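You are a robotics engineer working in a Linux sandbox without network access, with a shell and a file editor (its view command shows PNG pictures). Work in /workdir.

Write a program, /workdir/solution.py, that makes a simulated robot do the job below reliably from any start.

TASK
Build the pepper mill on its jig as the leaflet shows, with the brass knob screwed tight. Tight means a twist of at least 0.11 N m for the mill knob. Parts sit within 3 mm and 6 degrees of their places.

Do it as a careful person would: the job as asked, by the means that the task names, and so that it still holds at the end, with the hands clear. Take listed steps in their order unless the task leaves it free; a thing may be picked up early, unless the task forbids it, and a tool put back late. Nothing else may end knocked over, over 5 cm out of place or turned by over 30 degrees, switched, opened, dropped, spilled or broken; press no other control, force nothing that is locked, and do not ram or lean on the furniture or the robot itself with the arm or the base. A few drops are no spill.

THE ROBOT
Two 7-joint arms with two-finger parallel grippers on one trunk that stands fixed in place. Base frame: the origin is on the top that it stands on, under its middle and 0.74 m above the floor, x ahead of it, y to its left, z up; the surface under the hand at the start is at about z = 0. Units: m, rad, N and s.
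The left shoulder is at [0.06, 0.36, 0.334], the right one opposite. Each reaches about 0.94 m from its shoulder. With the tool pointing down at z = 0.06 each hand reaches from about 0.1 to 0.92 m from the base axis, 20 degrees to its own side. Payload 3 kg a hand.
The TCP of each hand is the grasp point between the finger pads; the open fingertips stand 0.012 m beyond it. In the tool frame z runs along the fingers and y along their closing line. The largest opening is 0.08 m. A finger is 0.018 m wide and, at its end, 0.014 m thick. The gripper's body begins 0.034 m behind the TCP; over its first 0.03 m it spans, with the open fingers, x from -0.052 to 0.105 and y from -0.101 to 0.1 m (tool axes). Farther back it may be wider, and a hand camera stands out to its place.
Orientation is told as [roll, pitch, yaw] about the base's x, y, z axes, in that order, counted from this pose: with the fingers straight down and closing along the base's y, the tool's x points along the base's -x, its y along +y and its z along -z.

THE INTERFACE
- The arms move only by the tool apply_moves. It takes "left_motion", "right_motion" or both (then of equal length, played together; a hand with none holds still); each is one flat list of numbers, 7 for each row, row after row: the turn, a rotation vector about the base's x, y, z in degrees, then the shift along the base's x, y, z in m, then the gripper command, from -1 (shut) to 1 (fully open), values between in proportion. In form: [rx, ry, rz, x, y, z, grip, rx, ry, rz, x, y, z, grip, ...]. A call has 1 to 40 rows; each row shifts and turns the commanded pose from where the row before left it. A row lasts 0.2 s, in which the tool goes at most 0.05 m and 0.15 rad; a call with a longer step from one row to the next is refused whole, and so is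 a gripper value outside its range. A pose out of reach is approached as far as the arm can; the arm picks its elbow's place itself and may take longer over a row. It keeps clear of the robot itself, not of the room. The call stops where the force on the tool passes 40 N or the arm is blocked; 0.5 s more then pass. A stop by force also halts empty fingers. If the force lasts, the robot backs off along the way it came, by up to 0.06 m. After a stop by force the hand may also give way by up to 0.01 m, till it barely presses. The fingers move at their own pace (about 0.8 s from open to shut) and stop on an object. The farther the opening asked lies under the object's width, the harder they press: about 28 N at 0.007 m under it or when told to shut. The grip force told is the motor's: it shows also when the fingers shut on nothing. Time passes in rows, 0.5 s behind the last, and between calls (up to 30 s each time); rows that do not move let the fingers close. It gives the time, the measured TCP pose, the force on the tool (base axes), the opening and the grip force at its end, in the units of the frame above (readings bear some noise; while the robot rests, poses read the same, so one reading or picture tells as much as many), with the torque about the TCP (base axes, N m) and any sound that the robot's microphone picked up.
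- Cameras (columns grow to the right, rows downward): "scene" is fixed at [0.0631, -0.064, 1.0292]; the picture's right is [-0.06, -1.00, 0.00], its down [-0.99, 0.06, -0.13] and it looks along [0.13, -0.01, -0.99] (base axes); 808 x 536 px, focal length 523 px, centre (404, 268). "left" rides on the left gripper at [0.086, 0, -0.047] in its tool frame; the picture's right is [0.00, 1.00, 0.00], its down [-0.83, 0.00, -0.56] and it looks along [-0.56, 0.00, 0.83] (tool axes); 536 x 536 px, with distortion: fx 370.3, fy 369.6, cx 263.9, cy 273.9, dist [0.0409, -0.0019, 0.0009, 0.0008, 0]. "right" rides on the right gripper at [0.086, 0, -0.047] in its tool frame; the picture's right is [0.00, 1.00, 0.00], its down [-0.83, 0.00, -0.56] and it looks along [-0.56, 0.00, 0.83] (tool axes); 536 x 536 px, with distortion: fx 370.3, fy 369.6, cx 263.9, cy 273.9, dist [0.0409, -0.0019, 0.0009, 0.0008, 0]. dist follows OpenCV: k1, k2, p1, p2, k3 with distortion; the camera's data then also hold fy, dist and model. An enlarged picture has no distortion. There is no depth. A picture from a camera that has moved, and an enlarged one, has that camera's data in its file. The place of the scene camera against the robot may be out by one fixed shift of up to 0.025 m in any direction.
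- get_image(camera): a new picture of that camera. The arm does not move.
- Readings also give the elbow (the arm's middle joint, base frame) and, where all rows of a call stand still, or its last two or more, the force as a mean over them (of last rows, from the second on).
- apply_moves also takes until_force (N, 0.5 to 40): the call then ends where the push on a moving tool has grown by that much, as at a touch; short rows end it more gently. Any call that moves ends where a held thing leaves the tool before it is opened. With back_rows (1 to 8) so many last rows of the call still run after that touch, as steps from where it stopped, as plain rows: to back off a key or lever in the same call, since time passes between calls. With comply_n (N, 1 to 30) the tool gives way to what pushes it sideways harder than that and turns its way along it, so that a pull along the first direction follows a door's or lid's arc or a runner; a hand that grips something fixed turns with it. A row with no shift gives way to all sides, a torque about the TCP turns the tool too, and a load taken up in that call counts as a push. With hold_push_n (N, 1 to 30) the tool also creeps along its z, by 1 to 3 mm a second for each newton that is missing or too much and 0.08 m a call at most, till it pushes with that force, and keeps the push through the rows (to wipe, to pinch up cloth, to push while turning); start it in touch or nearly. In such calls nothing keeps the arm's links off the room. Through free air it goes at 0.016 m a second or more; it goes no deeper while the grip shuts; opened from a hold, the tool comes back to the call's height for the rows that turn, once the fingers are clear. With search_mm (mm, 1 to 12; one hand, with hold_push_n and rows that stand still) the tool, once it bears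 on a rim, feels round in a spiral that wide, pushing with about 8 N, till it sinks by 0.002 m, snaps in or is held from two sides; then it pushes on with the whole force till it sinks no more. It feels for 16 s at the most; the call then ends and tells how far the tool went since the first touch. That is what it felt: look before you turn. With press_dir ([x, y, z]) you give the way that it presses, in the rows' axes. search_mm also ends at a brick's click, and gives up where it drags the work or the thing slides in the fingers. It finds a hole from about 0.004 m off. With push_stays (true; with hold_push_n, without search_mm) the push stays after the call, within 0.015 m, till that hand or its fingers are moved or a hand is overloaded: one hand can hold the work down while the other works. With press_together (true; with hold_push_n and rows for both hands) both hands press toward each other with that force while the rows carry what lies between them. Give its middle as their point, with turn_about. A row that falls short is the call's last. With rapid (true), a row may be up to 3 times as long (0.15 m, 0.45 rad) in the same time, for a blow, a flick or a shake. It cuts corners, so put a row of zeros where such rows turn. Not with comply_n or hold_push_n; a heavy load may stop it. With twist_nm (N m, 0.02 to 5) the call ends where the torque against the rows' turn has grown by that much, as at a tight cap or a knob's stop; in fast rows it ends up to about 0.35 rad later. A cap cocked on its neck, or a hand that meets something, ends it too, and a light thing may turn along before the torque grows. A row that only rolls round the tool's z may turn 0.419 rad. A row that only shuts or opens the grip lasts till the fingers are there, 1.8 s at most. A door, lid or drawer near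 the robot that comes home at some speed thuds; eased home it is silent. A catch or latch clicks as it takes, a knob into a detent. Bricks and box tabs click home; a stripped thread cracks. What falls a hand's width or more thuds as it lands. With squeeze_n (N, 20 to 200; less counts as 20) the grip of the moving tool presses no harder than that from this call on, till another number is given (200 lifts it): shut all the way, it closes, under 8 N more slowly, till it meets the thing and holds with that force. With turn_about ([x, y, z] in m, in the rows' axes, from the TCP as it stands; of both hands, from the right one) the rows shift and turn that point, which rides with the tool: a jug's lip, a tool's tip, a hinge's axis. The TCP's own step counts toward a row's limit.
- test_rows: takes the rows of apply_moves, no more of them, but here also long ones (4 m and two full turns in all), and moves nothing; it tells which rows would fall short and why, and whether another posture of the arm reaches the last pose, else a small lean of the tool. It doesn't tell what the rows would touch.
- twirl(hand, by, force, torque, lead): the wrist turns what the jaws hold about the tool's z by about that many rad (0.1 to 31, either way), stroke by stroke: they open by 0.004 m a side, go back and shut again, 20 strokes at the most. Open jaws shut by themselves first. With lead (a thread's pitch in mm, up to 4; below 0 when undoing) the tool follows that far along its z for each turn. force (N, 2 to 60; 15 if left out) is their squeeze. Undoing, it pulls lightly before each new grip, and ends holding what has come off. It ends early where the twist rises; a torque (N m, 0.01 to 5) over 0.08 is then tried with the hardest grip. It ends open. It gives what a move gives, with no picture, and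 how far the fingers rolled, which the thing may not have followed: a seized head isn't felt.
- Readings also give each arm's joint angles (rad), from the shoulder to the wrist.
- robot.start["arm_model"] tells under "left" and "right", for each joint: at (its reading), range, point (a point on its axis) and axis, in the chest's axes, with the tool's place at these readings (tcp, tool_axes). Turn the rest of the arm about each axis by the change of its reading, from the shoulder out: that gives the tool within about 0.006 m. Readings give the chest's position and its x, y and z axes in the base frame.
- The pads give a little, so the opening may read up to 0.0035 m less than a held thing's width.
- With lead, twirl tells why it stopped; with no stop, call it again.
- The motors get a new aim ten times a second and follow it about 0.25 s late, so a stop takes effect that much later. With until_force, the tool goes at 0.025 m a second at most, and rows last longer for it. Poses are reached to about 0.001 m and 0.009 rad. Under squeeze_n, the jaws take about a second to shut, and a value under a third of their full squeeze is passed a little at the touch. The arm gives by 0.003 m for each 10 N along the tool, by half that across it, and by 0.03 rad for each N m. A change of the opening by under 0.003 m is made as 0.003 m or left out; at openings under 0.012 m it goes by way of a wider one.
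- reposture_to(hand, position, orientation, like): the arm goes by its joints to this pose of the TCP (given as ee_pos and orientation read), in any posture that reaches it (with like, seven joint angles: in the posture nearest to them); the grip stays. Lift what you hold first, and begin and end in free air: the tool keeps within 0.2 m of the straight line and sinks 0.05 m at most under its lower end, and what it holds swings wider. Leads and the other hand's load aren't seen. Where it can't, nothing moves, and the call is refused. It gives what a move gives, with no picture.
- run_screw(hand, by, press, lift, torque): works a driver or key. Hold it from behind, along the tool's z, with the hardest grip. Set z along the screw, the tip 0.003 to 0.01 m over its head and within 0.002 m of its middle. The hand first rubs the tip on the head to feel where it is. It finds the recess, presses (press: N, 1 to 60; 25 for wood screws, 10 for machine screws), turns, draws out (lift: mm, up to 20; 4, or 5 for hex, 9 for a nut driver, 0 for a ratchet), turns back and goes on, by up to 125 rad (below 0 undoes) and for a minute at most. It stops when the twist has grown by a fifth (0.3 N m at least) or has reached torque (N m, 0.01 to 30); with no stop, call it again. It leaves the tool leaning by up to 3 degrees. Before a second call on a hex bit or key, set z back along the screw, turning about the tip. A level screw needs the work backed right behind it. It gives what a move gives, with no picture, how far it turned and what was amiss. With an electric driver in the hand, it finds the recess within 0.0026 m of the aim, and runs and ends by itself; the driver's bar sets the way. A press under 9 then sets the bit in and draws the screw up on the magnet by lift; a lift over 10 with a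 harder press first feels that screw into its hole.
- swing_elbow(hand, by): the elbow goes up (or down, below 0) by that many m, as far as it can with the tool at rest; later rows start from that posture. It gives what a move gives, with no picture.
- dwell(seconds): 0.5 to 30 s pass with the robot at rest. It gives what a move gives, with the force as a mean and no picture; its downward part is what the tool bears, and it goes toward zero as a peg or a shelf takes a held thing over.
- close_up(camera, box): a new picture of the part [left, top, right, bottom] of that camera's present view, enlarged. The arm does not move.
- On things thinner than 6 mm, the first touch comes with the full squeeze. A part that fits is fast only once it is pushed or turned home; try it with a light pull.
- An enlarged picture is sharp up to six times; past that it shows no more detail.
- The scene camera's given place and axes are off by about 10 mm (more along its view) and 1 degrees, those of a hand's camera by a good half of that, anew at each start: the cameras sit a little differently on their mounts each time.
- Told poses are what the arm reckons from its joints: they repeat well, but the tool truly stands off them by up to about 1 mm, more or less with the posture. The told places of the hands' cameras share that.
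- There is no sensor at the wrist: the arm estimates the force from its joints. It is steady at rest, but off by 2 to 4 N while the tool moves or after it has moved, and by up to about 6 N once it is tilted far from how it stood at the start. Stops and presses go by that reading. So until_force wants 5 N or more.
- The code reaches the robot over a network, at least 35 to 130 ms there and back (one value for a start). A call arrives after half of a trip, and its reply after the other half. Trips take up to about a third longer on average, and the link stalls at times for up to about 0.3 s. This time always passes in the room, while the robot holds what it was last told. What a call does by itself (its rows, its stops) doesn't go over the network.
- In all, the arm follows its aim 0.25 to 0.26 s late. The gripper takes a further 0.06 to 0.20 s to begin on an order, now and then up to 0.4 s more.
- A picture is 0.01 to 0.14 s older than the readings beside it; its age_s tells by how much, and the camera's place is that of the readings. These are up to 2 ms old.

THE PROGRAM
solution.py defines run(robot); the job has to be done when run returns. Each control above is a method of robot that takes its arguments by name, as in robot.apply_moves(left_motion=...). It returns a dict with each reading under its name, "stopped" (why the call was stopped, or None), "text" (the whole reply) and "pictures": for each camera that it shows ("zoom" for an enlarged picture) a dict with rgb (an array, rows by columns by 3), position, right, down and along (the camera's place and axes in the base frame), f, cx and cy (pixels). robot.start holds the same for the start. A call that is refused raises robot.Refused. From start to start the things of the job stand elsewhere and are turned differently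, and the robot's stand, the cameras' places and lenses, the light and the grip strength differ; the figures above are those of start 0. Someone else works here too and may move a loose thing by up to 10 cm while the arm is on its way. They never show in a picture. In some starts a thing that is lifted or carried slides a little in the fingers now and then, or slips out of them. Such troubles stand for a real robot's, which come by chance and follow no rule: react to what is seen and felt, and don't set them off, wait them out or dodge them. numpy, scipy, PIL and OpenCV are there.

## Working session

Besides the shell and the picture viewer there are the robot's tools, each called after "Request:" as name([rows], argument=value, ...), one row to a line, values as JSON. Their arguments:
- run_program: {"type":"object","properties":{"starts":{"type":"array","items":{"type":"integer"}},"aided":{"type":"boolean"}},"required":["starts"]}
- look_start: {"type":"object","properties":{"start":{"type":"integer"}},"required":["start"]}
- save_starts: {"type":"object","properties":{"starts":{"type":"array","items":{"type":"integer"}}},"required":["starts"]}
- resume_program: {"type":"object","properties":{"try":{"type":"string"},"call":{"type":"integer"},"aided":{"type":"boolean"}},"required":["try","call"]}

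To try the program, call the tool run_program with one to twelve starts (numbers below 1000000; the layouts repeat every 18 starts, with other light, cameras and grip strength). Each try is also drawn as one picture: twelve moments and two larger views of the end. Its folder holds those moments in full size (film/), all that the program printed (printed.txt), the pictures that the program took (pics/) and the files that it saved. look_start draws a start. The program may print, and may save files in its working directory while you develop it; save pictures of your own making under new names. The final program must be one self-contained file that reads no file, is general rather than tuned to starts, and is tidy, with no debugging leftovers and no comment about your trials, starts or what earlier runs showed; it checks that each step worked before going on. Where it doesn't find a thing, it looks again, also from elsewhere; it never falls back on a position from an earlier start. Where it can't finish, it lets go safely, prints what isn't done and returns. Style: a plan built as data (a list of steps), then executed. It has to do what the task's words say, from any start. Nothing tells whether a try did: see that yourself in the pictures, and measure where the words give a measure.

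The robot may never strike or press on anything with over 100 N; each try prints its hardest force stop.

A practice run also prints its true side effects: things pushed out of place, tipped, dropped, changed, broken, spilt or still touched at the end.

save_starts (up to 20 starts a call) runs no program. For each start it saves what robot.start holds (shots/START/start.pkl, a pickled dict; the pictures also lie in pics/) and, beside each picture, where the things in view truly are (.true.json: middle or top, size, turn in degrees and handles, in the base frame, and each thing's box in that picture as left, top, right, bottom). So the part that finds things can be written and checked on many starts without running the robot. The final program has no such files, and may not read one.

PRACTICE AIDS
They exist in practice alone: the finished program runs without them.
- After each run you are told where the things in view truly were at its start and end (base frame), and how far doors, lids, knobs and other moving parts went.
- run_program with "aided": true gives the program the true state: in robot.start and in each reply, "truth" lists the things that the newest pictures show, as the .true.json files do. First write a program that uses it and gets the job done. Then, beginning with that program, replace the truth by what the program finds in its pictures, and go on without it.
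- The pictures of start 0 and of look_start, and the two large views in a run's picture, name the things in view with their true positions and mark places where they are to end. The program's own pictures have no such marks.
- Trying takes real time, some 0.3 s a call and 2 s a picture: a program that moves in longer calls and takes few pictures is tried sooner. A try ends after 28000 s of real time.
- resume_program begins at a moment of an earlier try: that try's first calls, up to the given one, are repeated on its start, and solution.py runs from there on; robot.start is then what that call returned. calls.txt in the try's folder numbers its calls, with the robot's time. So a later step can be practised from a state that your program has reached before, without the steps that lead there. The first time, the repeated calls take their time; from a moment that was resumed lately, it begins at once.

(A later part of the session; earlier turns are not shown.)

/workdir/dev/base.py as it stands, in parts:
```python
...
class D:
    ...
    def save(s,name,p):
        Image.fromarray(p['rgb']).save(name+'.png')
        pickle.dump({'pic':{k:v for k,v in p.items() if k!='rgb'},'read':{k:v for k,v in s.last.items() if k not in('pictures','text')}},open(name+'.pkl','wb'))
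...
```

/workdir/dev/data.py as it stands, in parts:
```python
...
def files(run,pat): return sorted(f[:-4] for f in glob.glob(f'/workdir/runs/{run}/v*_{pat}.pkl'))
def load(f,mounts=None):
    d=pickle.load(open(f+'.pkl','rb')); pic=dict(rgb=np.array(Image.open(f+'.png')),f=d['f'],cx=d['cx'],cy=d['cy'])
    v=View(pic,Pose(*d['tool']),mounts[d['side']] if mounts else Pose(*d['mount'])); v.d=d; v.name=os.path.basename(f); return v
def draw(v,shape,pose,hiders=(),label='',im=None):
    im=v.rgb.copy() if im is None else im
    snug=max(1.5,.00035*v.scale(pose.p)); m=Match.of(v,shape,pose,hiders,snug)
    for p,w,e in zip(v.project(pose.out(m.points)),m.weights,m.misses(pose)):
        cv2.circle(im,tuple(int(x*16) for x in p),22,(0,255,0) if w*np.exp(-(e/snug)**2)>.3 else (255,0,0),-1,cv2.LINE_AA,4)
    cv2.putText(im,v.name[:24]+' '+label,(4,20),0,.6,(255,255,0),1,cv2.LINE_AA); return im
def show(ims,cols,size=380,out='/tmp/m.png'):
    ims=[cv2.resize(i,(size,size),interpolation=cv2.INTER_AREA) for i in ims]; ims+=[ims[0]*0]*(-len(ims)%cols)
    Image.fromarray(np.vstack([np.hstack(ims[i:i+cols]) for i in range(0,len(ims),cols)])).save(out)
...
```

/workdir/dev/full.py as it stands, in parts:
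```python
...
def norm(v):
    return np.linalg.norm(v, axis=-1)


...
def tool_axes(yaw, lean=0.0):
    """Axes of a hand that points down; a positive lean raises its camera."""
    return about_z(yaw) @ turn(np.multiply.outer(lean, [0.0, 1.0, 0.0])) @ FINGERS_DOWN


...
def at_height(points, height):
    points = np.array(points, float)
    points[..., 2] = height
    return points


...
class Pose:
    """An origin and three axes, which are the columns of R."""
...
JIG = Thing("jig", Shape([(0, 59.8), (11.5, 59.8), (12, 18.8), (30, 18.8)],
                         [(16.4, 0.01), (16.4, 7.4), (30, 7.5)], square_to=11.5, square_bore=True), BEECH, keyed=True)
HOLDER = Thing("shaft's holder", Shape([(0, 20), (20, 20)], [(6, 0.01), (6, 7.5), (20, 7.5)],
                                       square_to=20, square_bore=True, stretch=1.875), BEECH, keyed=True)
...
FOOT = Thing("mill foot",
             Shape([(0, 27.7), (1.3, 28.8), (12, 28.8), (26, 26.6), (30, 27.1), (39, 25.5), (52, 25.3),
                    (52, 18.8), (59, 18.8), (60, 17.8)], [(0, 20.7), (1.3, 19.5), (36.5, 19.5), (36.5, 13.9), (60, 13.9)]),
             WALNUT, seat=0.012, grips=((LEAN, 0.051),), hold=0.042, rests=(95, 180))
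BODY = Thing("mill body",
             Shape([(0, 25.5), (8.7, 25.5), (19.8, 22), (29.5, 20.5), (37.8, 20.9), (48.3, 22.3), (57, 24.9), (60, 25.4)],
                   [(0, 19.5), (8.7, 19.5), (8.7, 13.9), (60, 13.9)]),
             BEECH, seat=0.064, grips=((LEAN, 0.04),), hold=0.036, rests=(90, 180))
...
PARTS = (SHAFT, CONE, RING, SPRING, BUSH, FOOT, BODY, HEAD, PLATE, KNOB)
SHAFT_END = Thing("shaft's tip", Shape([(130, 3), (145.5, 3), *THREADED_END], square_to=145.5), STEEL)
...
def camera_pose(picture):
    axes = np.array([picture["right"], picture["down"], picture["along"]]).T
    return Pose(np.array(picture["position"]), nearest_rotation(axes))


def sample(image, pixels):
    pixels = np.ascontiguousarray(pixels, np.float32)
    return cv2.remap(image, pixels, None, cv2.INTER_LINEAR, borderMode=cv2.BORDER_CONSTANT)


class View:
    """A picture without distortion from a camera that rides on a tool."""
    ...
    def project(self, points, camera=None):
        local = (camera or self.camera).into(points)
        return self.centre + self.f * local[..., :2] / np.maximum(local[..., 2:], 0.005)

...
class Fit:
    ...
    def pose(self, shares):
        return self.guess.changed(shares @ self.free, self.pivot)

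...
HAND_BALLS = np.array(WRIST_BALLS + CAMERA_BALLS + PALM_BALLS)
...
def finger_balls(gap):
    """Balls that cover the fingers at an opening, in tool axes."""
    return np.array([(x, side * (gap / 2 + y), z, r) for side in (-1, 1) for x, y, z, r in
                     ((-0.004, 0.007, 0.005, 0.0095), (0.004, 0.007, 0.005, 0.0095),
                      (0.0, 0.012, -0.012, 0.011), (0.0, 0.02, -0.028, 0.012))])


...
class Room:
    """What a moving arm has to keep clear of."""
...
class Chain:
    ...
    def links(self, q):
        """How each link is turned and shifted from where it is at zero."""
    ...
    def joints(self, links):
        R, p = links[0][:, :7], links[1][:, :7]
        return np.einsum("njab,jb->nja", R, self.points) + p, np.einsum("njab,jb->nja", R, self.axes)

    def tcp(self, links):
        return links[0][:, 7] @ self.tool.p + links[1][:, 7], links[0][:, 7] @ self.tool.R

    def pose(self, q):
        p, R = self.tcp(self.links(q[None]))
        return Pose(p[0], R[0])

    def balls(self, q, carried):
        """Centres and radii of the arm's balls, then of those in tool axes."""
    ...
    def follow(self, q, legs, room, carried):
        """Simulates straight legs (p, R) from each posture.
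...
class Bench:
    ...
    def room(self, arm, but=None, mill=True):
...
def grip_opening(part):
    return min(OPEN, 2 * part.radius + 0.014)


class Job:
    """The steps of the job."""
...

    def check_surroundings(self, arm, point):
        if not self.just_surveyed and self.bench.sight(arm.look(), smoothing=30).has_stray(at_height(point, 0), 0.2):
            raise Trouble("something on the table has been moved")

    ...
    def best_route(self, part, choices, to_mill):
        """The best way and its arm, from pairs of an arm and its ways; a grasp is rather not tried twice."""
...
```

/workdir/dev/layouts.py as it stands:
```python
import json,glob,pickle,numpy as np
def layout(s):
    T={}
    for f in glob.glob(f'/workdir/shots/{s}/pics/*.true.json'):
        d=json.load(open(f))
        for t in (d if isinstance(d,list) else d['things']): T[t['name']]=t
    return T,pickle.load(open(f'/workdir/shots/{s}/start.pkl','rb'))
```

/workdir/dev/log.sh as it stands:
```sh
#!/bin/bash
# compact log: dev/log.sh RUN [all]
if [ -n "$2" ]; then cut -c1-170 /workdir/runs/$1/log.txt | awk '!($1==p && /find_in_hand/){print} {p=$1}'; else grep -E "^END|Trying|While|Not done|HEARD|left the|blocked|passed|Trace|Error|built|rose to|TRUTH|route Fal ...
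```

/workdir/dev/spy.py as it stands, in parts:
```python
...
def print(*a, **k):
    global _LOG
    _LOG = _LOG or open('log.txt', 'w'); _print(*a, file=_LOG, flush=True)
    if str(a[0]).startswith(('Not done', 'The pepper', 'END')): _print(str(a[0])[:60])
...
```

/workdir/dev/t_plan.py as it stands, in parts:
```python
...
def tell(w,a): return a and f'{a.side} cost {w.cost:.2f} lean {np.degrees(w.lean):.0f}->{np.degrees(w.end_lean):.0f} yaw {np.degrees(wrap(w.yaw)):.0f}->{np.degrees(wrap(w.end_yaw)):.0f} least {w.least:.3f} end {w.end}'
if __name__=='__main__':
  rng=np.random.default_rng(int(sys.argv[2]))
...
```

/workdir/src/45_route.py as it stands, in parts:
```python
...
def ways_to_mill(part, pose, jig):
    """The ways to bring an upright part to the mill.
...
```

```bash
cd /workdir; for r in runs/014*; do echo "#### $r"; dev/log.sh ${r#runs/} | sed 's/hardest press of base, trunk or arm so far/press/' | cut -c1-160; done
```

```text
#### runs/014_start11
Trying to fit the grinding cone: the grinding cone is not seen in its seat.
Trying to fit the grinding cone: the grinding cone is not to be seen.
Trying to fit the grinding cone: the grinding cone is not to be seen.
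Trying to fit the grinding cone: the grinding cone is not to be seen.
Trying to fit the grinding cone: the grinding cone is not to be seen.
Trying to fit the grinding cone: the grinding cone is not to be seen.
Not done: fit the grinding cone; fit the grinding ring; fit the spring; fit the guide bush; fit the mill foot; fit the mill body; fit the mill head; fit the dri
END t=681 calls 274
#### runs/014_start20
Trying to fit the mill shaft: the mill shaft doesn't go on.
   [120] TRUTH mill shaft [0.42, 0.088, 0.015] tilt 99 yaw 90.0
  route False None
Trying to fit the mill shaft: neither hand can get at the mill shaft.
  route False None
Trying to fit the mill shaft: neither hand can get at the mill shaft.
  route False None
Trying to fit the mill shaft: neither hand can get at the mill shaft.
  route False None
Trying to fit the mill shaft: neither hand can get at the mill shaft.
  route False None
Trying to fit the mill shaft: neither hand can get at the mill shaft.
Not done: fit the mill shaft; fit the grinding cone; fit the grinding ring; fit the spring; fit the guide bush; fit the mill foot; fit the mill body; fit the mi
END t=450 calls 208
#### runs/014_start22
  route False right cost 0.93 at [ 0.287 -0.377  0.014] lean 20->20 yaw 0->0 least 0.042 end [ 0.42  -0.32   0.014]
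   [301] TRUTH mill knob [0.419, -0.319, 0.01] tilt 0 yaw 67.0
   [324] STOP the twist at the wrist rose to the torque asked for [0.2, -0.9, 1.4] [0.3399, -0.0289, 0.1777]
   [324] ['t: 748.5', 'fingers rolled: 0.035', 'strokes: 2', 'stopped: the twist at the wrist rose to the torque asked for']
The pepper mill is built, and its knob is tight.
END t=761 calls 332
#### runs/014_start24
  route False right cost 0.17 at [ 0.399 -0.04   0.015] lean 0->0 yaw 30->0 least 0.024 end [ 0.42  -0.44   0.015]
Trying to fit the grinding cone: the grinding cone is no longer where it was.
  route False left cost 0.12 at [0.424 0.005 0.015] lean 0->0 yaw 0->0 least 0.019 end [0.5   0.42  0.015]
   [126] TRUTH grinding cone [0.5, 0.42, 0.009] tilt 0 yaw -147.0
Trying to fit the mill foot: the right arm is in no posture to take the mill foot.
Trying to fit the mill foot: the right arm is in no posture to take the mill foot.
Trying to fit the mill foot: the right arm is in no posture to take the mill foot.
Trying to fit the mill foot: the right arm is in no posture to take the mill foot.
Trying to fit the mill foot: the right arm is in no posture to take the mill foot.
Trying to fit the mill foot: the right arm is in no posture to take the mill foot.
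Not done: fit the mill foot; fit the mill body; fit the mill head; fit the drive plate; fit the mill knob; take the hands clear.
END t=665 calls 326
#### runs/014_start25
Trying to fit the mill body: the left arm is in no posture to take the mill body.
Trying to fit the mill body: the left arm is in no posture to take the mill body.
Trying to fit the mill body: the left arm is in no posture to take the mill body.
Trying to fit the mill body: the left arm is in no posture to take the mill body.
Trying to fit the mill body: the left arm is in no posture to take the mill body.
Trying to fit the mill body: the left arm is in no posture to take the mill body.
Not done: fit the mill body; fit the mill head; fit the drive plate; fit the mill knob; take the hands clear.
END t=522 calls 293
#### runs/014_start26
Trying to fit the grinding cone: the grinding cone is no longer where it was.
   [86] TRUTH grinding cone [0.233, 0.065, 0.009] tilt 0 yaw 81.0
   [307] STOP the twist at the wrist rose to the torque asked for [-0.8, -1.6, 0.7] [0.337, 0.0179, 0.1797]
   [307] ['t: 765.9', 'fingers rolled: 4.555', 'strokes: 5', 'stopped: the twist at the wrist rose to the torque asked for']
The pepper mill is built, and its knob is tight.
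END t=777 calls 315
#### runs/014_start27
Trying to fit the guide bush: the guide bush doesn't go on.
   [243] TRUTH guide bush [0.238, -0.169, 0.005] tilt 0 yaw 150.0
Trying to fit the mill knob: the left arm can't change its posture: it found no way there; nothing moved.
   [405] STOP the twist at the wrist rose to the torque asked for [0.9, -0.1, 1.5] [0.3298, -0.5502, 0.5498]
   [405] ['t: 879.0', 'fingers rolled: 5.76', 'strokes: 4', 'stopped: the twist at the wrist rose to the torque asked for']
The pepper mill is built, and its knob is tight.
END t=892 calls 413
#### runs/014_start30
  route False left cost 1.77 at [0.557 0.328 0.015] lean -20->-20 yaw -90->-90 least 0.005 end [0.4   0.5   0.014]
   [131] STOP stopped (left hand): the force on the tool passed its limit at 112 N (the readings are from after the stop) [1.9, -0.6, 0.9] [0.6027, 0.3701, 0.39
Trying to fit the spring: the left arm was stopped while changing its posture.
  route False left cost 1.75 at [0.557 0.328 0.015] lean -20->-20 yaw -90->-90 least 0.006 end [0.4   0.5   0.014]
   [170] TRUTH spring [0.401, 0.498, 0.007] tilt 0 yaw -94.0
  route False right cost 1.51 at [ 0.07  -0.145  0.015] lean 42->42 yaw 0->0 least 0.018 end [ 0.42  -0.44   0.015]
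   [350] TRUTH mill knob [0.421, -0.441, 0.01] tilt 0 yaw 43.0
   [371] STOP the twist at the wrist rose to the torque asked for [-0.9, -0.4, 0.8] [0.2885, 0.0688, 0.1787]
   [371] ['t: 840.1', 'stops so far: 1, the hardest at 112 N', 'fingers rolled: 4.66', 'strokes: 4', 'stopped: the twist at the wrist rose to the torque asked f
The pepper mill is built, and its knob is tight.
END t=851 calls 379
#### runs/014_start31
  route False right cost 0.26 at [0.443 0.065 0.015] lean 0->0 yaw 15->15 least 0.023 end [ 0.42  -0.44   0.015]
   [99] TRUTH grinding cone [0.42, -0.441, 0.009] tilt 0 yaw -173.0
Trying to fit the guide bush: the right arm fell short.
Trying to fit the guide bush: the guide bush is not to be seen.
Trying to fit the guide bush: the guide bush is not to be seen.
Trying to fit the guide bush: the guide bush is not to be seen.
Trying to fit the guide bush: the guide bush is not to be seen.
Trying to fit the guide bush: the guide bush is not to be seen.
Not done: fit the guide bush; fit the mill foot; fit the mill body; fit the mill head; fit the drive plate; fit the mill knob; take the hands clear.
END t=688 calls 347
#### runs/014_start33
   [294] STOP the twist at the wrist rose to the torque asked for [0.0, -1.9, 0.3] [0.341, 0.0209, 0.1784]
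   [294] ['t: 678.7', 'fingers rolled: 5.009', 'strokes: 4', 'stopped: the twist at the wrist rose to the torque asked for']
The pepper mill is built, and its knob is tight.
END t=689 calls 302
#### runs/014_start34
Trying to fit the grinding cone: the grinding cone is no longer where it was.
  route False right cost 9.83 at [ 0.161 -0.009  0.015] lean 42->42 yaw 70->70 least 0.005 end [ 0.4   -0.5    0.015]
Trying to fit the grinding cone: the grinding cone is no longer where it was.
Trying to fit the grinding ring: the hand met something on its way down to the grinding ring.
   [168] TRUTH grinding ring [0.207, -0.268, 0.009] tilt 0 yaw -88.0
  route False left cost 0.98 at [ 0.25  -0.07   0.015] lean 0->0 yaw -15->45 least 0.008 end [0.42  0.44  0.013]
Trying to fit the spring: the left arm is in no posture to take the spring.
  route False left cost 0.98 at [ 0.25  -0.07   0.015] lean 0->0 yaw -15->45 least 0.008 end [0.42  0.44  0.013]
Trying to fit the spring: the left arm is in no posture to take the spring.
  route False left cost 0.97 at [ 0.251 -0.071  0.015] lean 0->0 yaw -15->45 least 0.008 end [0.42  0.44  0.013]
Trying to fit the spring: the left arm is in no posture to take the spring.
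  route False left cost 0.98 at [ 0.251 -0.07   0.015] lean 0->0 yaw -15->45 least 0.008 end [0.42  0.44  0.013]
Trying to fit the spring: the left arm is in no posture to take the spring.
  route False left cost 0.99 at [ 0.251 -0.07   0.015] lean 0->0 yaw -15->45 least 0.008 end [0.42  0.44  0.013]
   [299] TRUTH spring [0.42, 0.44, 0.007] tilt 0 yaw -168.0
   [318] STOP stopped in row 4 (left hand): the held thing left the tool [-3.3, 1.2, -3.5] [0.4202, 0.4399, 0.0787]
Trying to fit the spring: the spring slipped out of the fingers.
   [326] TRUTH spring [0.428, 0.451, 0.007] tilt 90 yaw 148.0
  route False None
Trying to fit the spring: neither hand can get at the spring.
Not done: fit the spring; fit the guide bush; fit the mill foot; fit the mill body; fit the mill head; fit the drive plate; fit the mill knob; take the hands cl
END t=738 calls 338
#### runs/014_start35
Trying to fit the mill shaft: the mill shaft is not seen in its seat.
Trying to fit the mill shaft: the mill shaft is not to be seen.
Trying to fit the mill shaft: the mill shaft is no longer where it was.
Trying to fit the mill shaft: the mill shaft is no longer where it was.
Trying to fit the mill shaft: the mill shaft is not to be seen.
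  route False right cost 8.59 at [ 0.696 -0.381  0.014] lean 20->20 yaw -91->-91 least 0.027 end [ 0.42  -0.44   0.014]
   [259] STOP stopped (right hand): the force on the tool passed its limit at 381 N (the readings are from after the stop) [-3.2, -0.4, 1.0] [0.5912, -0.3056, 0
Trying to fit the mill shaft: the right arm was stopped while changing its posture.
Not done: fit the mill shaft; fit the grinding cone; fit the grinding ring; fit the spring; fit the guide bush; fit the mill foot; fit the mill body; fit the mi
END t=576 calls 261
```

```bash
cd /workdir; grep -B3 -A3 "passed its limit" runs/014_start30/log.txt runs/014_start35/log.txt | cut -c1-260; ls runs/014_start30/film runs/014_start35/film | tr '\n' ' '; sed -n 128,134p runs/014_start30/calls.txt
```

```text
runs/014_start30/log.txt-== fit the spring t=226 call 129
runs/014_start30/log.txt-  route True None
runs/014_start30/log.txt-  route False left cost 1.77 at [0.557 0.328 0.015] lean -20->-20 yaw -90->-90 least 0.005 end [0.4   0.5   0.014]
runs/014_start30/log.txt:   [131] STOP stopped (left hand): the force on the tool passed its limit at 112 N (the readings are from after the stop) [1.9, -0.6, 0.9] [0.6027, 0.3701, 0.3995]
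runs/014_start30/log.txt-Trying to fit the spring: the left arm was stopped while changing its posture.
runs/014_start30/log.txt-  survey t=238
runs/014_start30/log.txt-  v0138_scan blob [ 0.429 -0.017] 72 -> mill head 1.67 err [ 0.3 -1.4  0.3] tilt 0/0 3s
--
runs/014_start35/log.txt-  v0256_scan blob [ 0.662 -0.428] 10 -> None 0s
runs/014_start35/log.txt-  v0257_scan blob [ 0.701 -0.368] 217c -> mill shaft 1.10 err [ 405.7 -351.3  -91. ] tilt 92/0 dyaw -0 2s
runs/014_start35/log.txt-  route False right cost 8.59 at [ 0.696 -0.381  0.014] lean 20->20 yaw -91->-91 least 0.027 end [ 0.42  -0.44   0.014]
runs/014_start35/log.txt:   [259] STOP stopped (right hand): the force on the tool passed its limit at 381 N (the readings are from after the stop) [-3.2, -0.4, 1.0] [0.5912, -0.3056, 0.4835]
runs/014_start35/log.txt-Trying to fit the mill shaft: the right arm was stopped while changing its posture.
runs/014_start35/log.txt-Not done: fit the mill shaft; fit the grinding cone; fit the grinding ring; fit the spring; fit the guide bush; fit the mill foot; fit the mill body; fit the mill head; fit the drive plate; fit the mill knob; take the hands clear.
runs/014_start35/log.txt-END t=576 calls 261
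runs/014_start30/film: 00_0s.png 01_39s.png 02_69s.png 03_106s.png 04_136s.png 05_191s.png 06_248s.png 07_347s.png 08_431s.png 09_598s.png 10_745s.png 11_851s.png  runs/014_start35/film: 00_0s.png 01_23s.png 02_54s.png 03_82s.png 04_105s.png 05_132s.png 06_191s.png 07_245s.png 08_306s.png 09_379s.png 10_473s.png 11_576s.png 128 224.9 s apply_moves
129 226.1 s apply_moves
130 233.5 s reposture_to
131 236.1 s reposture_to
132 237.1 s apply_moves
133 238.1 s apply_moves
134 240.8 s reposture_to
```

View /workdir/runs/014_start35/film.png

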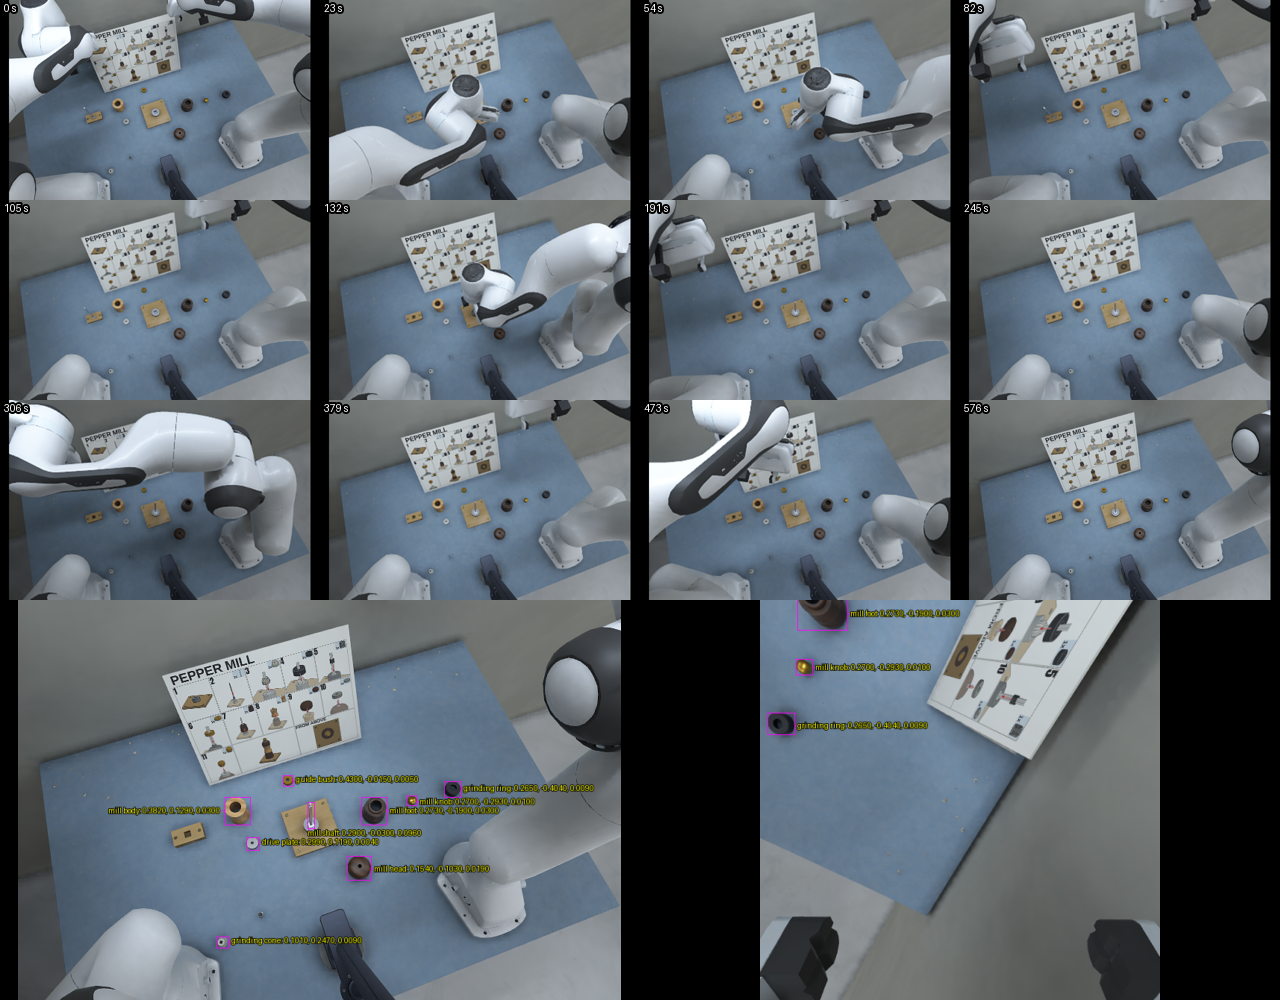

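```bash
cd /workdir/dev; cat > t_table.py <<'E'
from data import *
from layouts import layout
ims=[]
for s in range(18):
    T,st=layout(s); p=st['pictures']['scene']; v=View(p,camera_pose(p),Pose(np.zeros(3)))
    xs,ys=np.meshgrid(np.linspace(1.0,-.3,260),np.linspace(.8,-.8,320),indexing='ij')
    top=sample(v.rgb,v.project(np.dstack([xs,ys,0*xs]))); L=np.log(top.astype(float)+10); blue=L[...,2]-L[...,0]
    m=blue>(np.percentile(blue[100:160,100:220],70)+np.median(blue[20:40,100:220]))/2
    far=np.median([xs[np.argmax(m[:,j]),0] for j in range(60,260) if m[:90,j].any()])
    left=np.median([ys[0,np.argmax(m[i])] for i in range(70,130) if m[i,:70].any()]); right=np.median([ys[0,319-np.argmax(m[i,::-1])] for i in range(70,130) if m[i,-70:].any()])
    sh=T['mill shaft']['centre']; print(s,'jig',round(sh[0]-.08,3),round(sh[1]-.29,3),'far',round(far,3),'left',round(left,3),'right',round(right,3),'leaf',T['mill leaflet']['centre'][:2])
    if s in(0,12,13,17):
        im=top.copy()
        for x in(.69,.74): cv2.line(im,(0,int((1-x)*200)),(15,int((1-x)*200)),(255,0,0),1)
        ims.append(cv2.resize(im,None,fx=1.5,fy=1.5))
Image.fromarray(np.hstack(ims)).save('/tmp/m.png')
E
python3 t_table.py
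```

```text
0 jig 0.34 -0.08 far 0.729 left 0.519 right -0.617 leaf [0.624, -0.16]
1 jig 0.34 0.02 far 0.739 left 0.634 right -0.589 leaf [0.597, 0.09]
2 jig 0.34 -0.13 far 0.769 left nan right -0.765 leaf [0.596, -0.081]
3 jig 0.34 -0.03 far 0.644 left 0.464 right -0.645 leaf [0.621, -0.053]
4 jig 0.34 -0.03 far 0.704 left 0.464 right -0.634 leaf [0.615, -0.041]
5 jig 0.34 0.02 far 0.701 left 0.629 right -0.554 leaf [0.629, 0.02]
6 jig 0.29 -0.03 far 0.684 left 0.579 right -0.639 leaf [0.566, -0.044]
7 jig 0.34 -0.08 far 0.704 left 0.514 right -0.544 leaf [0.616, -0.055]
8 jig 0.34 0.02 far 0.694 left 0.614 right -0.619 leaf [0.587, 0.124]
9 jig 0.34 -0.08 far 0.659 left nan right -0.599 leaf [0.622, -0.027]
10 jig 0.34 -0.18 far 0.726 left nan right -0.587 leaf [0.629, -0.18]
11 jig 0.34 0.02 far 0.734 left 0.589 right -0.574 leaf [0.623, -0.014]
12 jig 0.29 0.07 far 0.699 left 0.655 right -0.542 leaf [0.571, 0.077]
13 jig 0.34 0.12 far 0.679 left 0.642 right -0.484 leaf [0.607, 0.21]
14 jig 0.34 0.07 far 0.729 left 0.685 right -0.494 leaf [0.596, -0.049]
15 jig 0.34 0.02 far 0.719 left 0.564 right -0.594 leaf [0.625, 0.062]
16 jig 0.34 -0.08 far 0.719 left nan right -0.66 leaf [0.545, -0.061]
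17 jig 0.29 -0.03 far 0.684 left 0.499 right -0.629 leaf [0.579, -0.03]
numpy/_core/fromnumeric.py:3860: RuntimeWarning: Mean of empty slice.
  return _methods._mean(a, axis=axis, dtype=dtype,
numpy/_core/_methods.py:144: RuntimeWarning: invalid value encountered in scalar divide
  ret = ret.dtype.type(ret / rcount)
```

View /tmp/m.png

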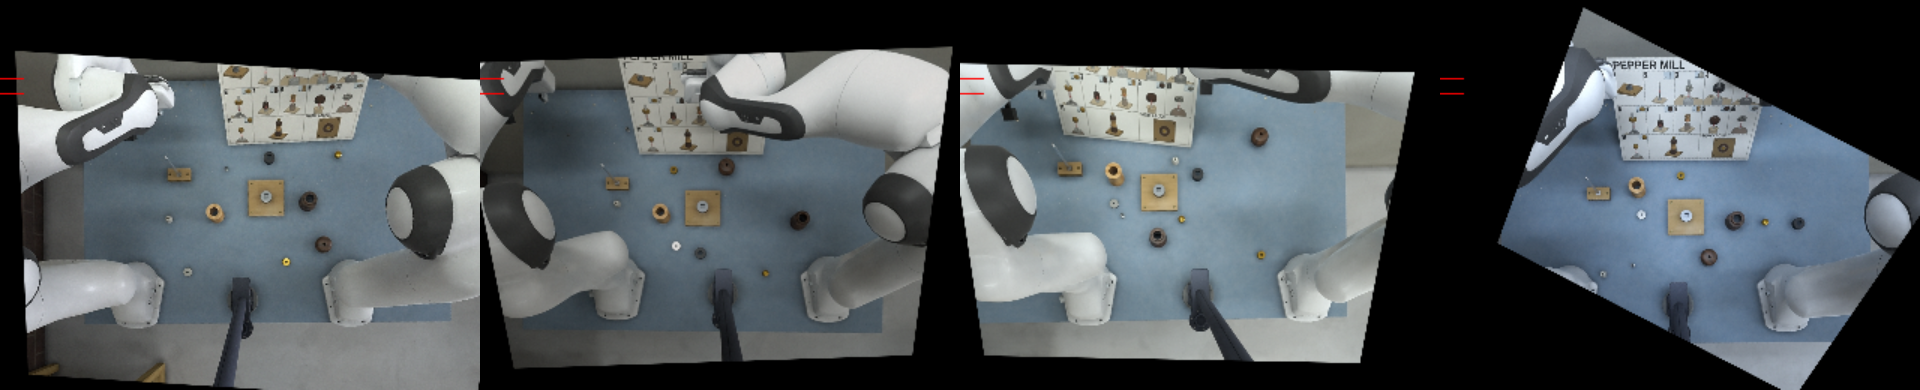

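```bash
cd /workdir; for s in 24 25 34; do grep -m1 -B2 "no posture" runs/014_start$s/log.txt | cut -c1-200; done; grep -B8 -A1 "fell short" runs/014_start31/log.txt | cut -c1-200;  grep -B1 -A0 "found no way" runs/014_start27/log.txt | cut -c1-200; cd dev; cat > t_post.py <<'E'
from t_plan import *
ALL={t.name:t for t in (*PARTS,JIG,HOLDER)}
def job_at(f,s=0):
    d=pickle.load(open(f+'.pkl','rb')); job=Job(types.SimpleNamespace(start=layout(s%18)[1])); b=job.bench
    b.places={ALL[k]:Pose(*p) for k,p in d['places'].items()}; b.built=[ALL[k] for k in d['built']]; b.leaflet=Pose(*d['leaflet'])
    for a in job.arms:
        a.jig=b.places[JIG]; a.q=np.array(d['q'] if a.side==d['side'] else d['other']); a.pose=a.chain.pose(a.q)
        if a.side==d['side']: a.mount=Pose(*d['mount']); a.pose=Pose(*d['tool']); a.gap=d['gap']
    return job,d
if __name__=='__main__':
  for s,p in((24,FOOT),(25,BODY)):
    f=[f for f in files(f'014_start{s}','check_surroundings') if p.name in pickle.load(open(f+'.pkl','rb'))['places'] and len(pickle.load(open(f+'.pkl','rb'))['built'])==PARTS.index(p)][0]
    job,d=job_at(f,s); b=job.bench
    w,a=job.best_route(p,[(arm,ways_to_mill(p,b.places[p],arm.jig)) for arm in job.arms],True)
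    print(tell(w,a),'\n top',w.top_q,'\n got',d['q'],'\n via',w.via_q,w.via,w.point)
    q=a.q[None]; R=tool_axes(w.yaw,w.lean)[None]
    for pt in(w.via,w.point+w.hover,w.point):
        q,l,st=a.chain.follow(q,[(pt[None],R)],b.room(a,p),finger_balls(grip_opening(p))); print('    ',q[0],l,st)
E
python3 t_post.py
```

```text
== fit the mill foot t=502 call 238
  route True right cost 0.00 at [ 0.308 -0.169  0.051] lean 42->42 yaw -45->-45 least 0.048 end [ 0.29  -0.031  0.086]
Trying to fit the mill foot: the right arm is in no posture to take the mill foot.
== fit the mill body t=384 call 206
  route True left cost 0.00 at [0.315 0.174 0.04 ] lean 42->42 yaw 45->45 least 0.034 end [ 0.341 -0.08   0.104]
Trying to fit the mill body: the left arm is in no posture to take the mill body.
  route True None
  route False left cost 0.98 at [ 0.25  -0.07   0.015] lean 0->0 yaw -15->45 least 0.008 end [0.42  0.44  0.013]
Trying to fit the spring: the left arm is in no posture to take the spring.
  route True right cost 0.52 at [ 0.131 -0.213  0.015] lean 42->42 yaw 75->75 least 0.018 end [0.34  0.119 0.086]
  v0189_find_below guide bush sup 0.75 d [-0.  -0.6  0. ] err [ 0.7 -0.8 -0.3] tilt 0/0
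  v0197_find_in_hand guide bush sup 0.73 d [ 1.  -0.3  0.5] err [ 1.1 -0.8  0.4] tilt 1/0
  v0197_find_in_hand guide bush sup 0.73 d [ 1.  -0.3  0.5] err [ 1.1 -0.8  0.4] tilt 1/0
  v0197_find_in_hand guide bush sup 0.73 d [ 1.  -0.3  0.5] err [ 1.1 -0.8  0.4] tilt 1/0
  v0198_find_entry shaft's tip sup 0.46 d [ 0.4 -0.4  0. ] 
  v0204_is_seated guide bush sup 0.83 d [ 0.9 -0.3  0. ] err [ 0.  -0.9 -0.3] tilt 0/0
  v0206_is_seated guide bush sup 0.84 d [ 1.  -0.4  0. ] err [ 0.1 -1.1 -0.3] tilt 0/0
Trying to fit the guide bush: the right arm fell short.
  survey t=414
  route True left cost 1.24 at [ 0.276 -0.301  0.014] lean 0->0 yaw 90->90 least 0.010 end [ 0.34  -0.08   0.178]
Trying to fit the mill knob: the left arm can't change its posture: it found no way there; nothing moved.
right cost 0.00 lean 42->42 yaw -45->-45 least 0.048 end [ 0.29  -0.031  0.086] 
 top [ 1.074 -0.813 -0.623  2.479  0.287  1.494  1.388] 
 got [ 1.058 -0.806 -0.613  2.48   0.297  1.497  1.375] 
 via [ 1.146 -0.585 -0.856  2.795  0.292  1.051  1.044] [ 0.308 -0.169  0.241] [ 0.308 -0.169  0.051]
     [ 1.131 -0.575 -0.839  2.794  0.306  1.054  1.033] [0.111] [0.]
     [ 1.659 -0.015 -1.286  2.771  0.854  0.925  0.44 ] [-1.] [0.]
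     [ 1.496  0.494 -1.03   2.67   1.294  1.188  0.097] [0.048] [0.]
left cost 0.00 lean 42->42 yaw 45->45 least 0.034 end [ 0.34  -0.081  0.104] 
 top [ 0.291 -0.603 -0.054  2.425  0.591  1.714  1.005] 
 got [ 1.072 -0.808 -0.637  2.468  0.276  1.503  1.379] 
 via [ 0.312 -0.345 -0.016  2.751  0.675  1.221  0.685] [0.315 0.174 0.231] [0.315 0.174 0.04 ]
     [ 1.169 -0.553 -0.903  2.789  0.289  1.035  1.008] [0.11] [0.]
     [ 1.569  0.135 -1.196  2.735  0.973  1.017  0.327] [-1.] [0.]
     [ 1.383  0.505 -0.937  2.646  1.289  1.166  0.073] [0.034] [0.]
```

```bash
cd /workdir/dev; cat > t_drift.py <<'E'
from t_find import *
room=Room([(9,9,0,0)],[],Pose(np.array([9.,0,0])),np.array([[9.,9,9,0]]))
def manip(ch,q):
    L=ch.links(q); at,_=ch.tcp(L); pts,ax=ch.joints(L); J=np.swapaxes(np.dstack([np.cross(ax,at[:,None]-pts),ax]),1,2); return np.sqrt(np.linalg.det(J@np.swapaxes(J,1,2)))
rows=[]
for run in sorted(glob.glob('/workdir/runs/014*')):
    fs=files(os.path.basename(run),'*'); D=[(f,pickle.load(open(f+'.pkl','rb'))) for f in fs]
    for (f0,a),(f1,b) in zip(D,D[1:]):
        k0,k1=f0.split('_',2)[2],f1.split('_',2)[2]
        if a['side']!=b['side']: continue
        ch=CH[a['side']]; P0,P1=Pose(*a['tool']),Pose(*b['tool'])
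        if (k0,k1)==('check_surroundings','find_below'): legs=[P1]
        elif (k0,k1)==('check_surroundings','find_in_hand'): legs=[Pose(at_height(P0.p,P1.p[2]),P0.R),P1]
        else: continue
        q,l,_=ch.follow(np.array([a['q']]),[(p.p[None],p.R[None]) for p in legs],room,finger_balls(.05))
        c,_=ch.balls(np.array([q[0],b['q']]),HAND_BALLS[:1]); d=norm(c[0]-c[1])
        rows.append((d[9],d[16],manip(ch,np.array([b['q']]))[0]))
        if d[16]>.03: print(run[-7:],k1,'elbow',d[9].round(3),'forearm',d[16].round(3),np.array(a['q']).round(2),q[0].round(2),np.array(b['q']).round(2))
rows=np.array(rows); print(len(rows),np.percentile(rows,[5,50,80,95,100],axis=0))
print(manip(CH['right'],np.array([[1.659,-0.015,-1.286,2.771,0.854,0.925,0.44],[1.146,-0.585,-0.856,2.795,0.292,1.051,1.044],[1.496,0.494,-1.03,2.67,1.294,1.188,0.097]])))
E
python3 t_drift.py | cut -c1-220
```

```text
111 [[0.    0.    0.023]
 [0.001 0.001 0.062]
 [0.002 0.001 0.097]
 [0.004 0.002 0.108]
 [0.02  0.004 0.116]]
[0.009 0.035 0.035]
```

```bash
cd /workdir; f(){ grep -m$4 -B$3 "$2" runs/014_start$1/log.txt | awk '!($0==p){print} {p=$0}' | cut -c1-150; echo; }; f 11 "not seen in" 3 1; f 35 "not seen in" 3 1; f 34 "no longer" 2 2; f 20 "doesn't go" 26 1; f 27 "doesn't go" 22 1;  f 34 "met some" 4 1
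```

```text
  v0092_find_entry shaft's tip sup 0.45 d [-0.  0.  0.] 
  v0098_is_seated grinding cone sup 0.29 d [-0.3  0.3  0. ] err [-0.2 -0.3  0. ] tilt 0/0 dyaw 1
  v0100_is_seated grinding cone sup 0.34 d [0.1 0.7 0. ] err [0.3 0.1 0. ] tilt 0/0 dyaw 1
Trying to fit the grinding cone: the grinding cone is not seen in its seat.

  v0069_find_entry jig sup 0.74 d [-0.2 -0.1  0. ] 
  v0074_is_seated mill shaft sup 0.82 d [-0.3 -0.4  0. ] err [-0.4 -0.3  0.3] tilt 0/0 dyaw 0
  v0076_is_seated mill shaft sup 0.78 d [-0.2  0.3  0. ] err [-0.2  0.5  0.3] tilt 0/0 dyaw 1
Trying to fit the mill shaft: the mill shaft is not seen in its seat.

  route True right cost 0.03 at [ 0.161 -0.011  0.015] lean 42->42 yaw 45->53 least 0.018 end [ 0.34  -0.08   0.086]
  v0081_find_below grinding cone sup 0.25 d [-0.6  1.3  0. ] err [-0.  -0.3  0. ] tilt 0/0 dyaw -20
Trying to fit the grinding cone: the grinding cone is no longer where it was.
--
  route False right cost 9.83 at [ 0.161 -0.009  0.015] lean 42->42 yaw 70->70 least 0.005 end [ 0.4   -0.5    0.015]
  v0107_find_below grinding cone sup 0.21 d [-1.7 -1.9 -0. ] err [-1.  -2.   1.4] tilt 116/0 dyaw 38
Trying to fit the grinding cone: the grinding cone is no longer where it was.

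  v0053_scan blob [ 0.44  -0.206] 61 -> mill head 1.64 err [-0.3  0.8  0.3] tilt 0/0 1s
  v0054_scan blob [ 0.288 -0.333] 42 -> grinding ring 1.79 err [0.2 0.4 0. ] tilt 0/0 1s
  v0055_scan blob [ 0.266 -0.272] 32 -> guide bush 1.55 err [-0.3  0.3 -0.3] tilt 0/0 1s
  v0056_scan blob [ 0.371 -0.31 ] 29 -> mill knob 1.47 err [-0.2  0.   0.3] tilt 0/0 1s
== fit the mill shaft t=80 call 56
  route True left cost 0.00 at [0.421 0.159 0.136] lean 0->0 yaw -90->-90 least 0.059 end [ 0.34  -0.131  0.152]
  v0061_find_below mill shaft sup 0.75 d [-1.4  0.5  0. ] err [-0.1 -0.6 -5.6] tilt 1/0 dyaw -1
  v0068_find_in_hand mill shaft sup 0.73 d [ 0.2 -0.6  0.5] err [ 0.5 -1.1 -5.7] tilt 0/2 dyaw -1
  v0068_find_in_hand mill shaft sup 0.76 d [ 0.2 -0.3  1.6] err [ 0.6 -0.8 -4.6] tilt 0/2 dyaw -1
  v0068_find_in_hand mill shaft sup 0.74 d [ 0.1 -1.5  0.7] err [ 0.4 -1.9 -5.6] tilt 1/2 dyaw -1
  v0069_find_entry jig sup 0.70 d [0.3 0.4 0. ] 
   [71] STOP stopped in row 21 (left hand): touch [0.2, 0.6, 0.8] [0.3413, -0.1313, 0.1603]
  v0072_find_in_hand mill shaft sup 0.69 d [-0.7  1.2  0.5] err [-0.5 -1.1 -4.7] tilt 0/2 dyaw -0
  v0072_find_in_hand mill shaft sup 0.71 d [-0.7  1.4  1.6] err [-0.5 -0.9 -3.6] tilt 0/2 dyaw -0
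  v0072_find_in_hand mill shaft sup 0.70 d [-0.5  4.6  6.2] err [-0.3  2.3  1. ] tilt 0/2 dyaw -0
   [75] STOP stopped in row 4 (left hand): touch [1.3, 0.7, 1.2] [0.3405, -0.1325, 0.16]
   [78] STOP stopped in row 4 (left hand): touch [0.0, 1.1, -0.2] [0.341, -0.1331, 0.1599]
   [81] STOP stopped in row 4 (left hand): touch [0.2, -0.2, 0.3] [0.3406, -0.1311, 0.1601]
   [84] STOP stopped in row 4 (left hand): touch [1.0, 2.3, 1.2] [0.3415, -0.132, 0.1603]
   [87] STOP stopped in row 3 (left hand): touch [0.3, 0.7, 1.3] [0.3405, -0.1319, 0.1601]
   [90] STOP stopped in row 4 (left hand): touch [0.9, 2.1, 0.3] [0.3404, -0.1344, 0.1598]
   [93] STOP stopped in row 4 (left hand): touch [0.2, -0.5, 0.0] [0.3411, -0.1302, 0.1599]
   [96] STOP stopped in row 4 (left hand): touch [1.2, 0.4, 0.3] [0.3407, -0.1317, 0.1599]
   [99] STOP stopped in row 4 (left hand): touch [-0.4, 1.5, 1.6] [0.3411, -0.1323, 0.1601]
   [102] STOP stopped in row 4 (left hand): touch [0.6, 1.8, 0.2] [0.341, -0.1359, 0.1595]
   [105] STOP stopped in row 4 (left hand): touch [0.4, 0.2, 0.6] [0.341, -0.1291, 0.16]
Trying to fit the mill shaft: the mill shaft doesn't go on.

   [175] STOP stopped in row 4 (right hand): touch [1.1, 0.9, -1.1] [0.3371, -0.074, 0.1899]
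   [178] STOP stopped in row 4 (right hand): touch [-1.0, 1.3, 0.3] [0.3374, -0.0774, 0.1899]
   [181] STOP stopped in row 3 (right hand): touch [-0.9, -0.6, 0.7] [0.3363, -0.0753, 0.19]
   [184] STOP stopped in row 4 (right hand): touch [-0.7, -0.1, 1.1] [0.3381, -0.0749, 0.1898]
   [187] STOP stopped in row 4 (right hand): touch [-1.0, 0.2, 0.4] [0.3361, -0.0736, 0.1893]
   [190] STOP stopped in row 8 (right hand): touch [0.4, 0.1, -0.7] [0.338, -0.0771, 0.1772]
   [193] STOP stopped in row 6 (right hand): touch [-0.6, 1.4, 0.1] [0.3373, -0.0749, 0.172]
   [194] STOP stopped in row 2 (right hand): touch [-0.3, 1.6, 0.3] [0.3373, -0.0749, 0.172]
  v0195_find_in_hand guide bush sup 0.36 d [-0.4 -0.2  0.2] err [ 0.5 -0.5  0.1] tilt 3/18
  v0195_find_in_hand guide bush sup 0.35 d [-0.4 -0.3  0.2] err [ 0.6 -0.5  0.1] tilt 3/18
  v0195_find_in_hand guide bush sup 0.50 d [-0.5 -0.2 -0.3] err [ 0.5 -0.4 -0.4] tilt 13/18
   [198] STOP stopped in row 3 (right hand): touch [0.0, 1.9, 0.2] [0.3391, -0.0799, 0.1721]
   [201] STOP stopped in row 3 (right hand): touch [0.3, 1.6, 0.4] [0.3392, -0.08, 0.1718]
   [204] STOP stopped in row 3 (right hand): touch [-0.9, 2.0, -0.8] [0.3393, -0.0807, 0.1719]
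   [207] STOP stopped in row 4 (right hand): touch [-1.6, 2.0, 0.7] [0.3389, -0.0805, 0.1719]
   [210] STOP stopped in row 4 (right hand): touch [0.2, 1.1, 0.6] [0.3401, -0.0792, 0.1711]
   [213] STOP stopped in row 3 (right hand): touch [0.3, 0.7, 1.1] [0.3382, -0.0783, 0.1717]
   [216] STOP stopped in row 3 (right hand): touch [-0.8, 1.3, 1.4] [0.3405, -0.0814, 0.1719]
   [219] STOP stopped in row 4 (right hand): touch [0.2, 1.3, 0.7] [0.3395, -0.0798, 0.172]
   [222] STOP stopped in row 4 (right hand): touch [0.1, 0.7, 0.1] [0.3395, -0.0799, 0.1708]
   [225] STOP stopped in row 4 (right hand): touch [0.3, 0.8, -0.6] [0.3381, -0.0767, 0.1713]
   [228] STOP stopped in row 3 (right hand): touch [-1.2, 0.0, 1.7] [0.3416, -0.082, 0.1719]
Trying to fit the guide bush: the guide bush doesn't go on.

  route True right cost 0.05 at [ 0.249 -0.237  0.015] lean 42->42 yaw -15->-15 least 0.018 end [ 0.34  -0.08   0.086]
  v0156_find_below grinding ring sup 0.67 d [-0.1 -0.2  0. ] err [-0.  -0.2  0. ] tilt 0/0
   [159] STOP stopped in row 17 (right hand): touch [0.2, -0.3, -2.8] [0.2496, -0.2372, 0.0208]
   [160] STOP stopped in row 2 (right hand): touch [1.8, -0.6, -1.9] [0.2499, -0.2373, 0.0203]
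Trying to fit the grinding ring: the hand met something on its way down to the grinding ring.
```

```bash
cd /workdir; grep -m1 -A14 "fit the guide bush" runs/014_start27/log.txt | awk '!($0==p){print} {p=$0}' | cut -c1-150; cd dev; cat > fits.py <<'E'
from data import *
ALL={t.name:t for t in (*PARTS,JIG,HOLDER,SHAFT_END)}
def fits(f):
    out=[]
    try:
        with open(f+'.fit','rb') as h:
            while True: out.append(pickle.load(h))
    except (EOFError,FileNotFoundError): return out
if __name__=='__main__':
    ims=[]
    for a in sys.argv[3:]:
        run,n=a.split(':'); f=glob.glob(f'/workdir/runs/{run}/v{int(n):04d}_*.pkl')[0][:-4]; v=load(f); F=fits(f)
        if not F: ims.append(v.rgb); continue
        name,p,R,s,*_=max(F,key=lambda x:x[3]); ims.append(draw(v,ALL[name].shape,Pose(p,R),label=f'{s:.2f}'))
    show(ims,int(sys.argv[1]),int(sys.argv[2]))
E
n=$(grep -A14 "fit the guide bush" ../runs/014_start27/log.txt | grep -m1 find_entry | cut -c4-7); python3 fits.py 3 480 014_start27:$n 014_start27:$((10#$n-1)) 014_start34:81 014_start34:107 014_start11:98 014_start11:100
```

```text
== fit the guide bush t=285 call 151
  route True right cost 0.29 at [ 0.237 -0.171  0.015] lean 42->42 yaw 120->120 least 0.014 end [ 0.341 -0.081  0.086]
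  v0157_find_below guide bush sup 0.83 d [0.1 0.5 0. ] err [ 1.1 -0.8 -0.3] tilt 0/0
  v0165_find_in_hand guide bush sup 0.78 d [0.2 0.7 0.4] err [ 0.8 -0.1  0.6] tilt 1/0
  v0166_find_entry shaft's tip sup 0.47 d [-3.   5.8  0. ] 
   [168] STOP stopped in row 7 (right hand): touch [0.3, 1.6, -0.6] [0.3376, -0.0762, 0.1912]
  v0169_find_in_hand guide bush sup 0.73 d [0.4 0.1 0. ] err [ 1.3 -0.7  0.1] tilt 2/4
  v0169_find_in_hand guide bush sup 0.72 d [0.4 0.1 0. ] err [ 1.3 -0.7  0.1] tilt 2/4
  v0169_find_in_hand guide bush sup 0.74 d [0.4 0.1 0.1] err [ 1.3 -0.7  0.1] tilt 3/4
   [172] STOP stopped in row 4 (right hand): touch [0.2, 1.8, -0.4] [0.3369, -0.0756, 0.1908]
   [175] STOP stopped in row 4 (right hand): touch [1.1, 0.9, -1.1] [0.3371, -0.074, 0.1899]
   [178] STOP stopped in row 4 (right hand): touch [-1.0, 1.3, 0.3] [0.3374, -0.0774, 0.1899]
   [181] STOP stopped in row 3 (right hand): touch [-0.9, -0.6, 0.7] [0.3363, -0.0753, 0.19]
```

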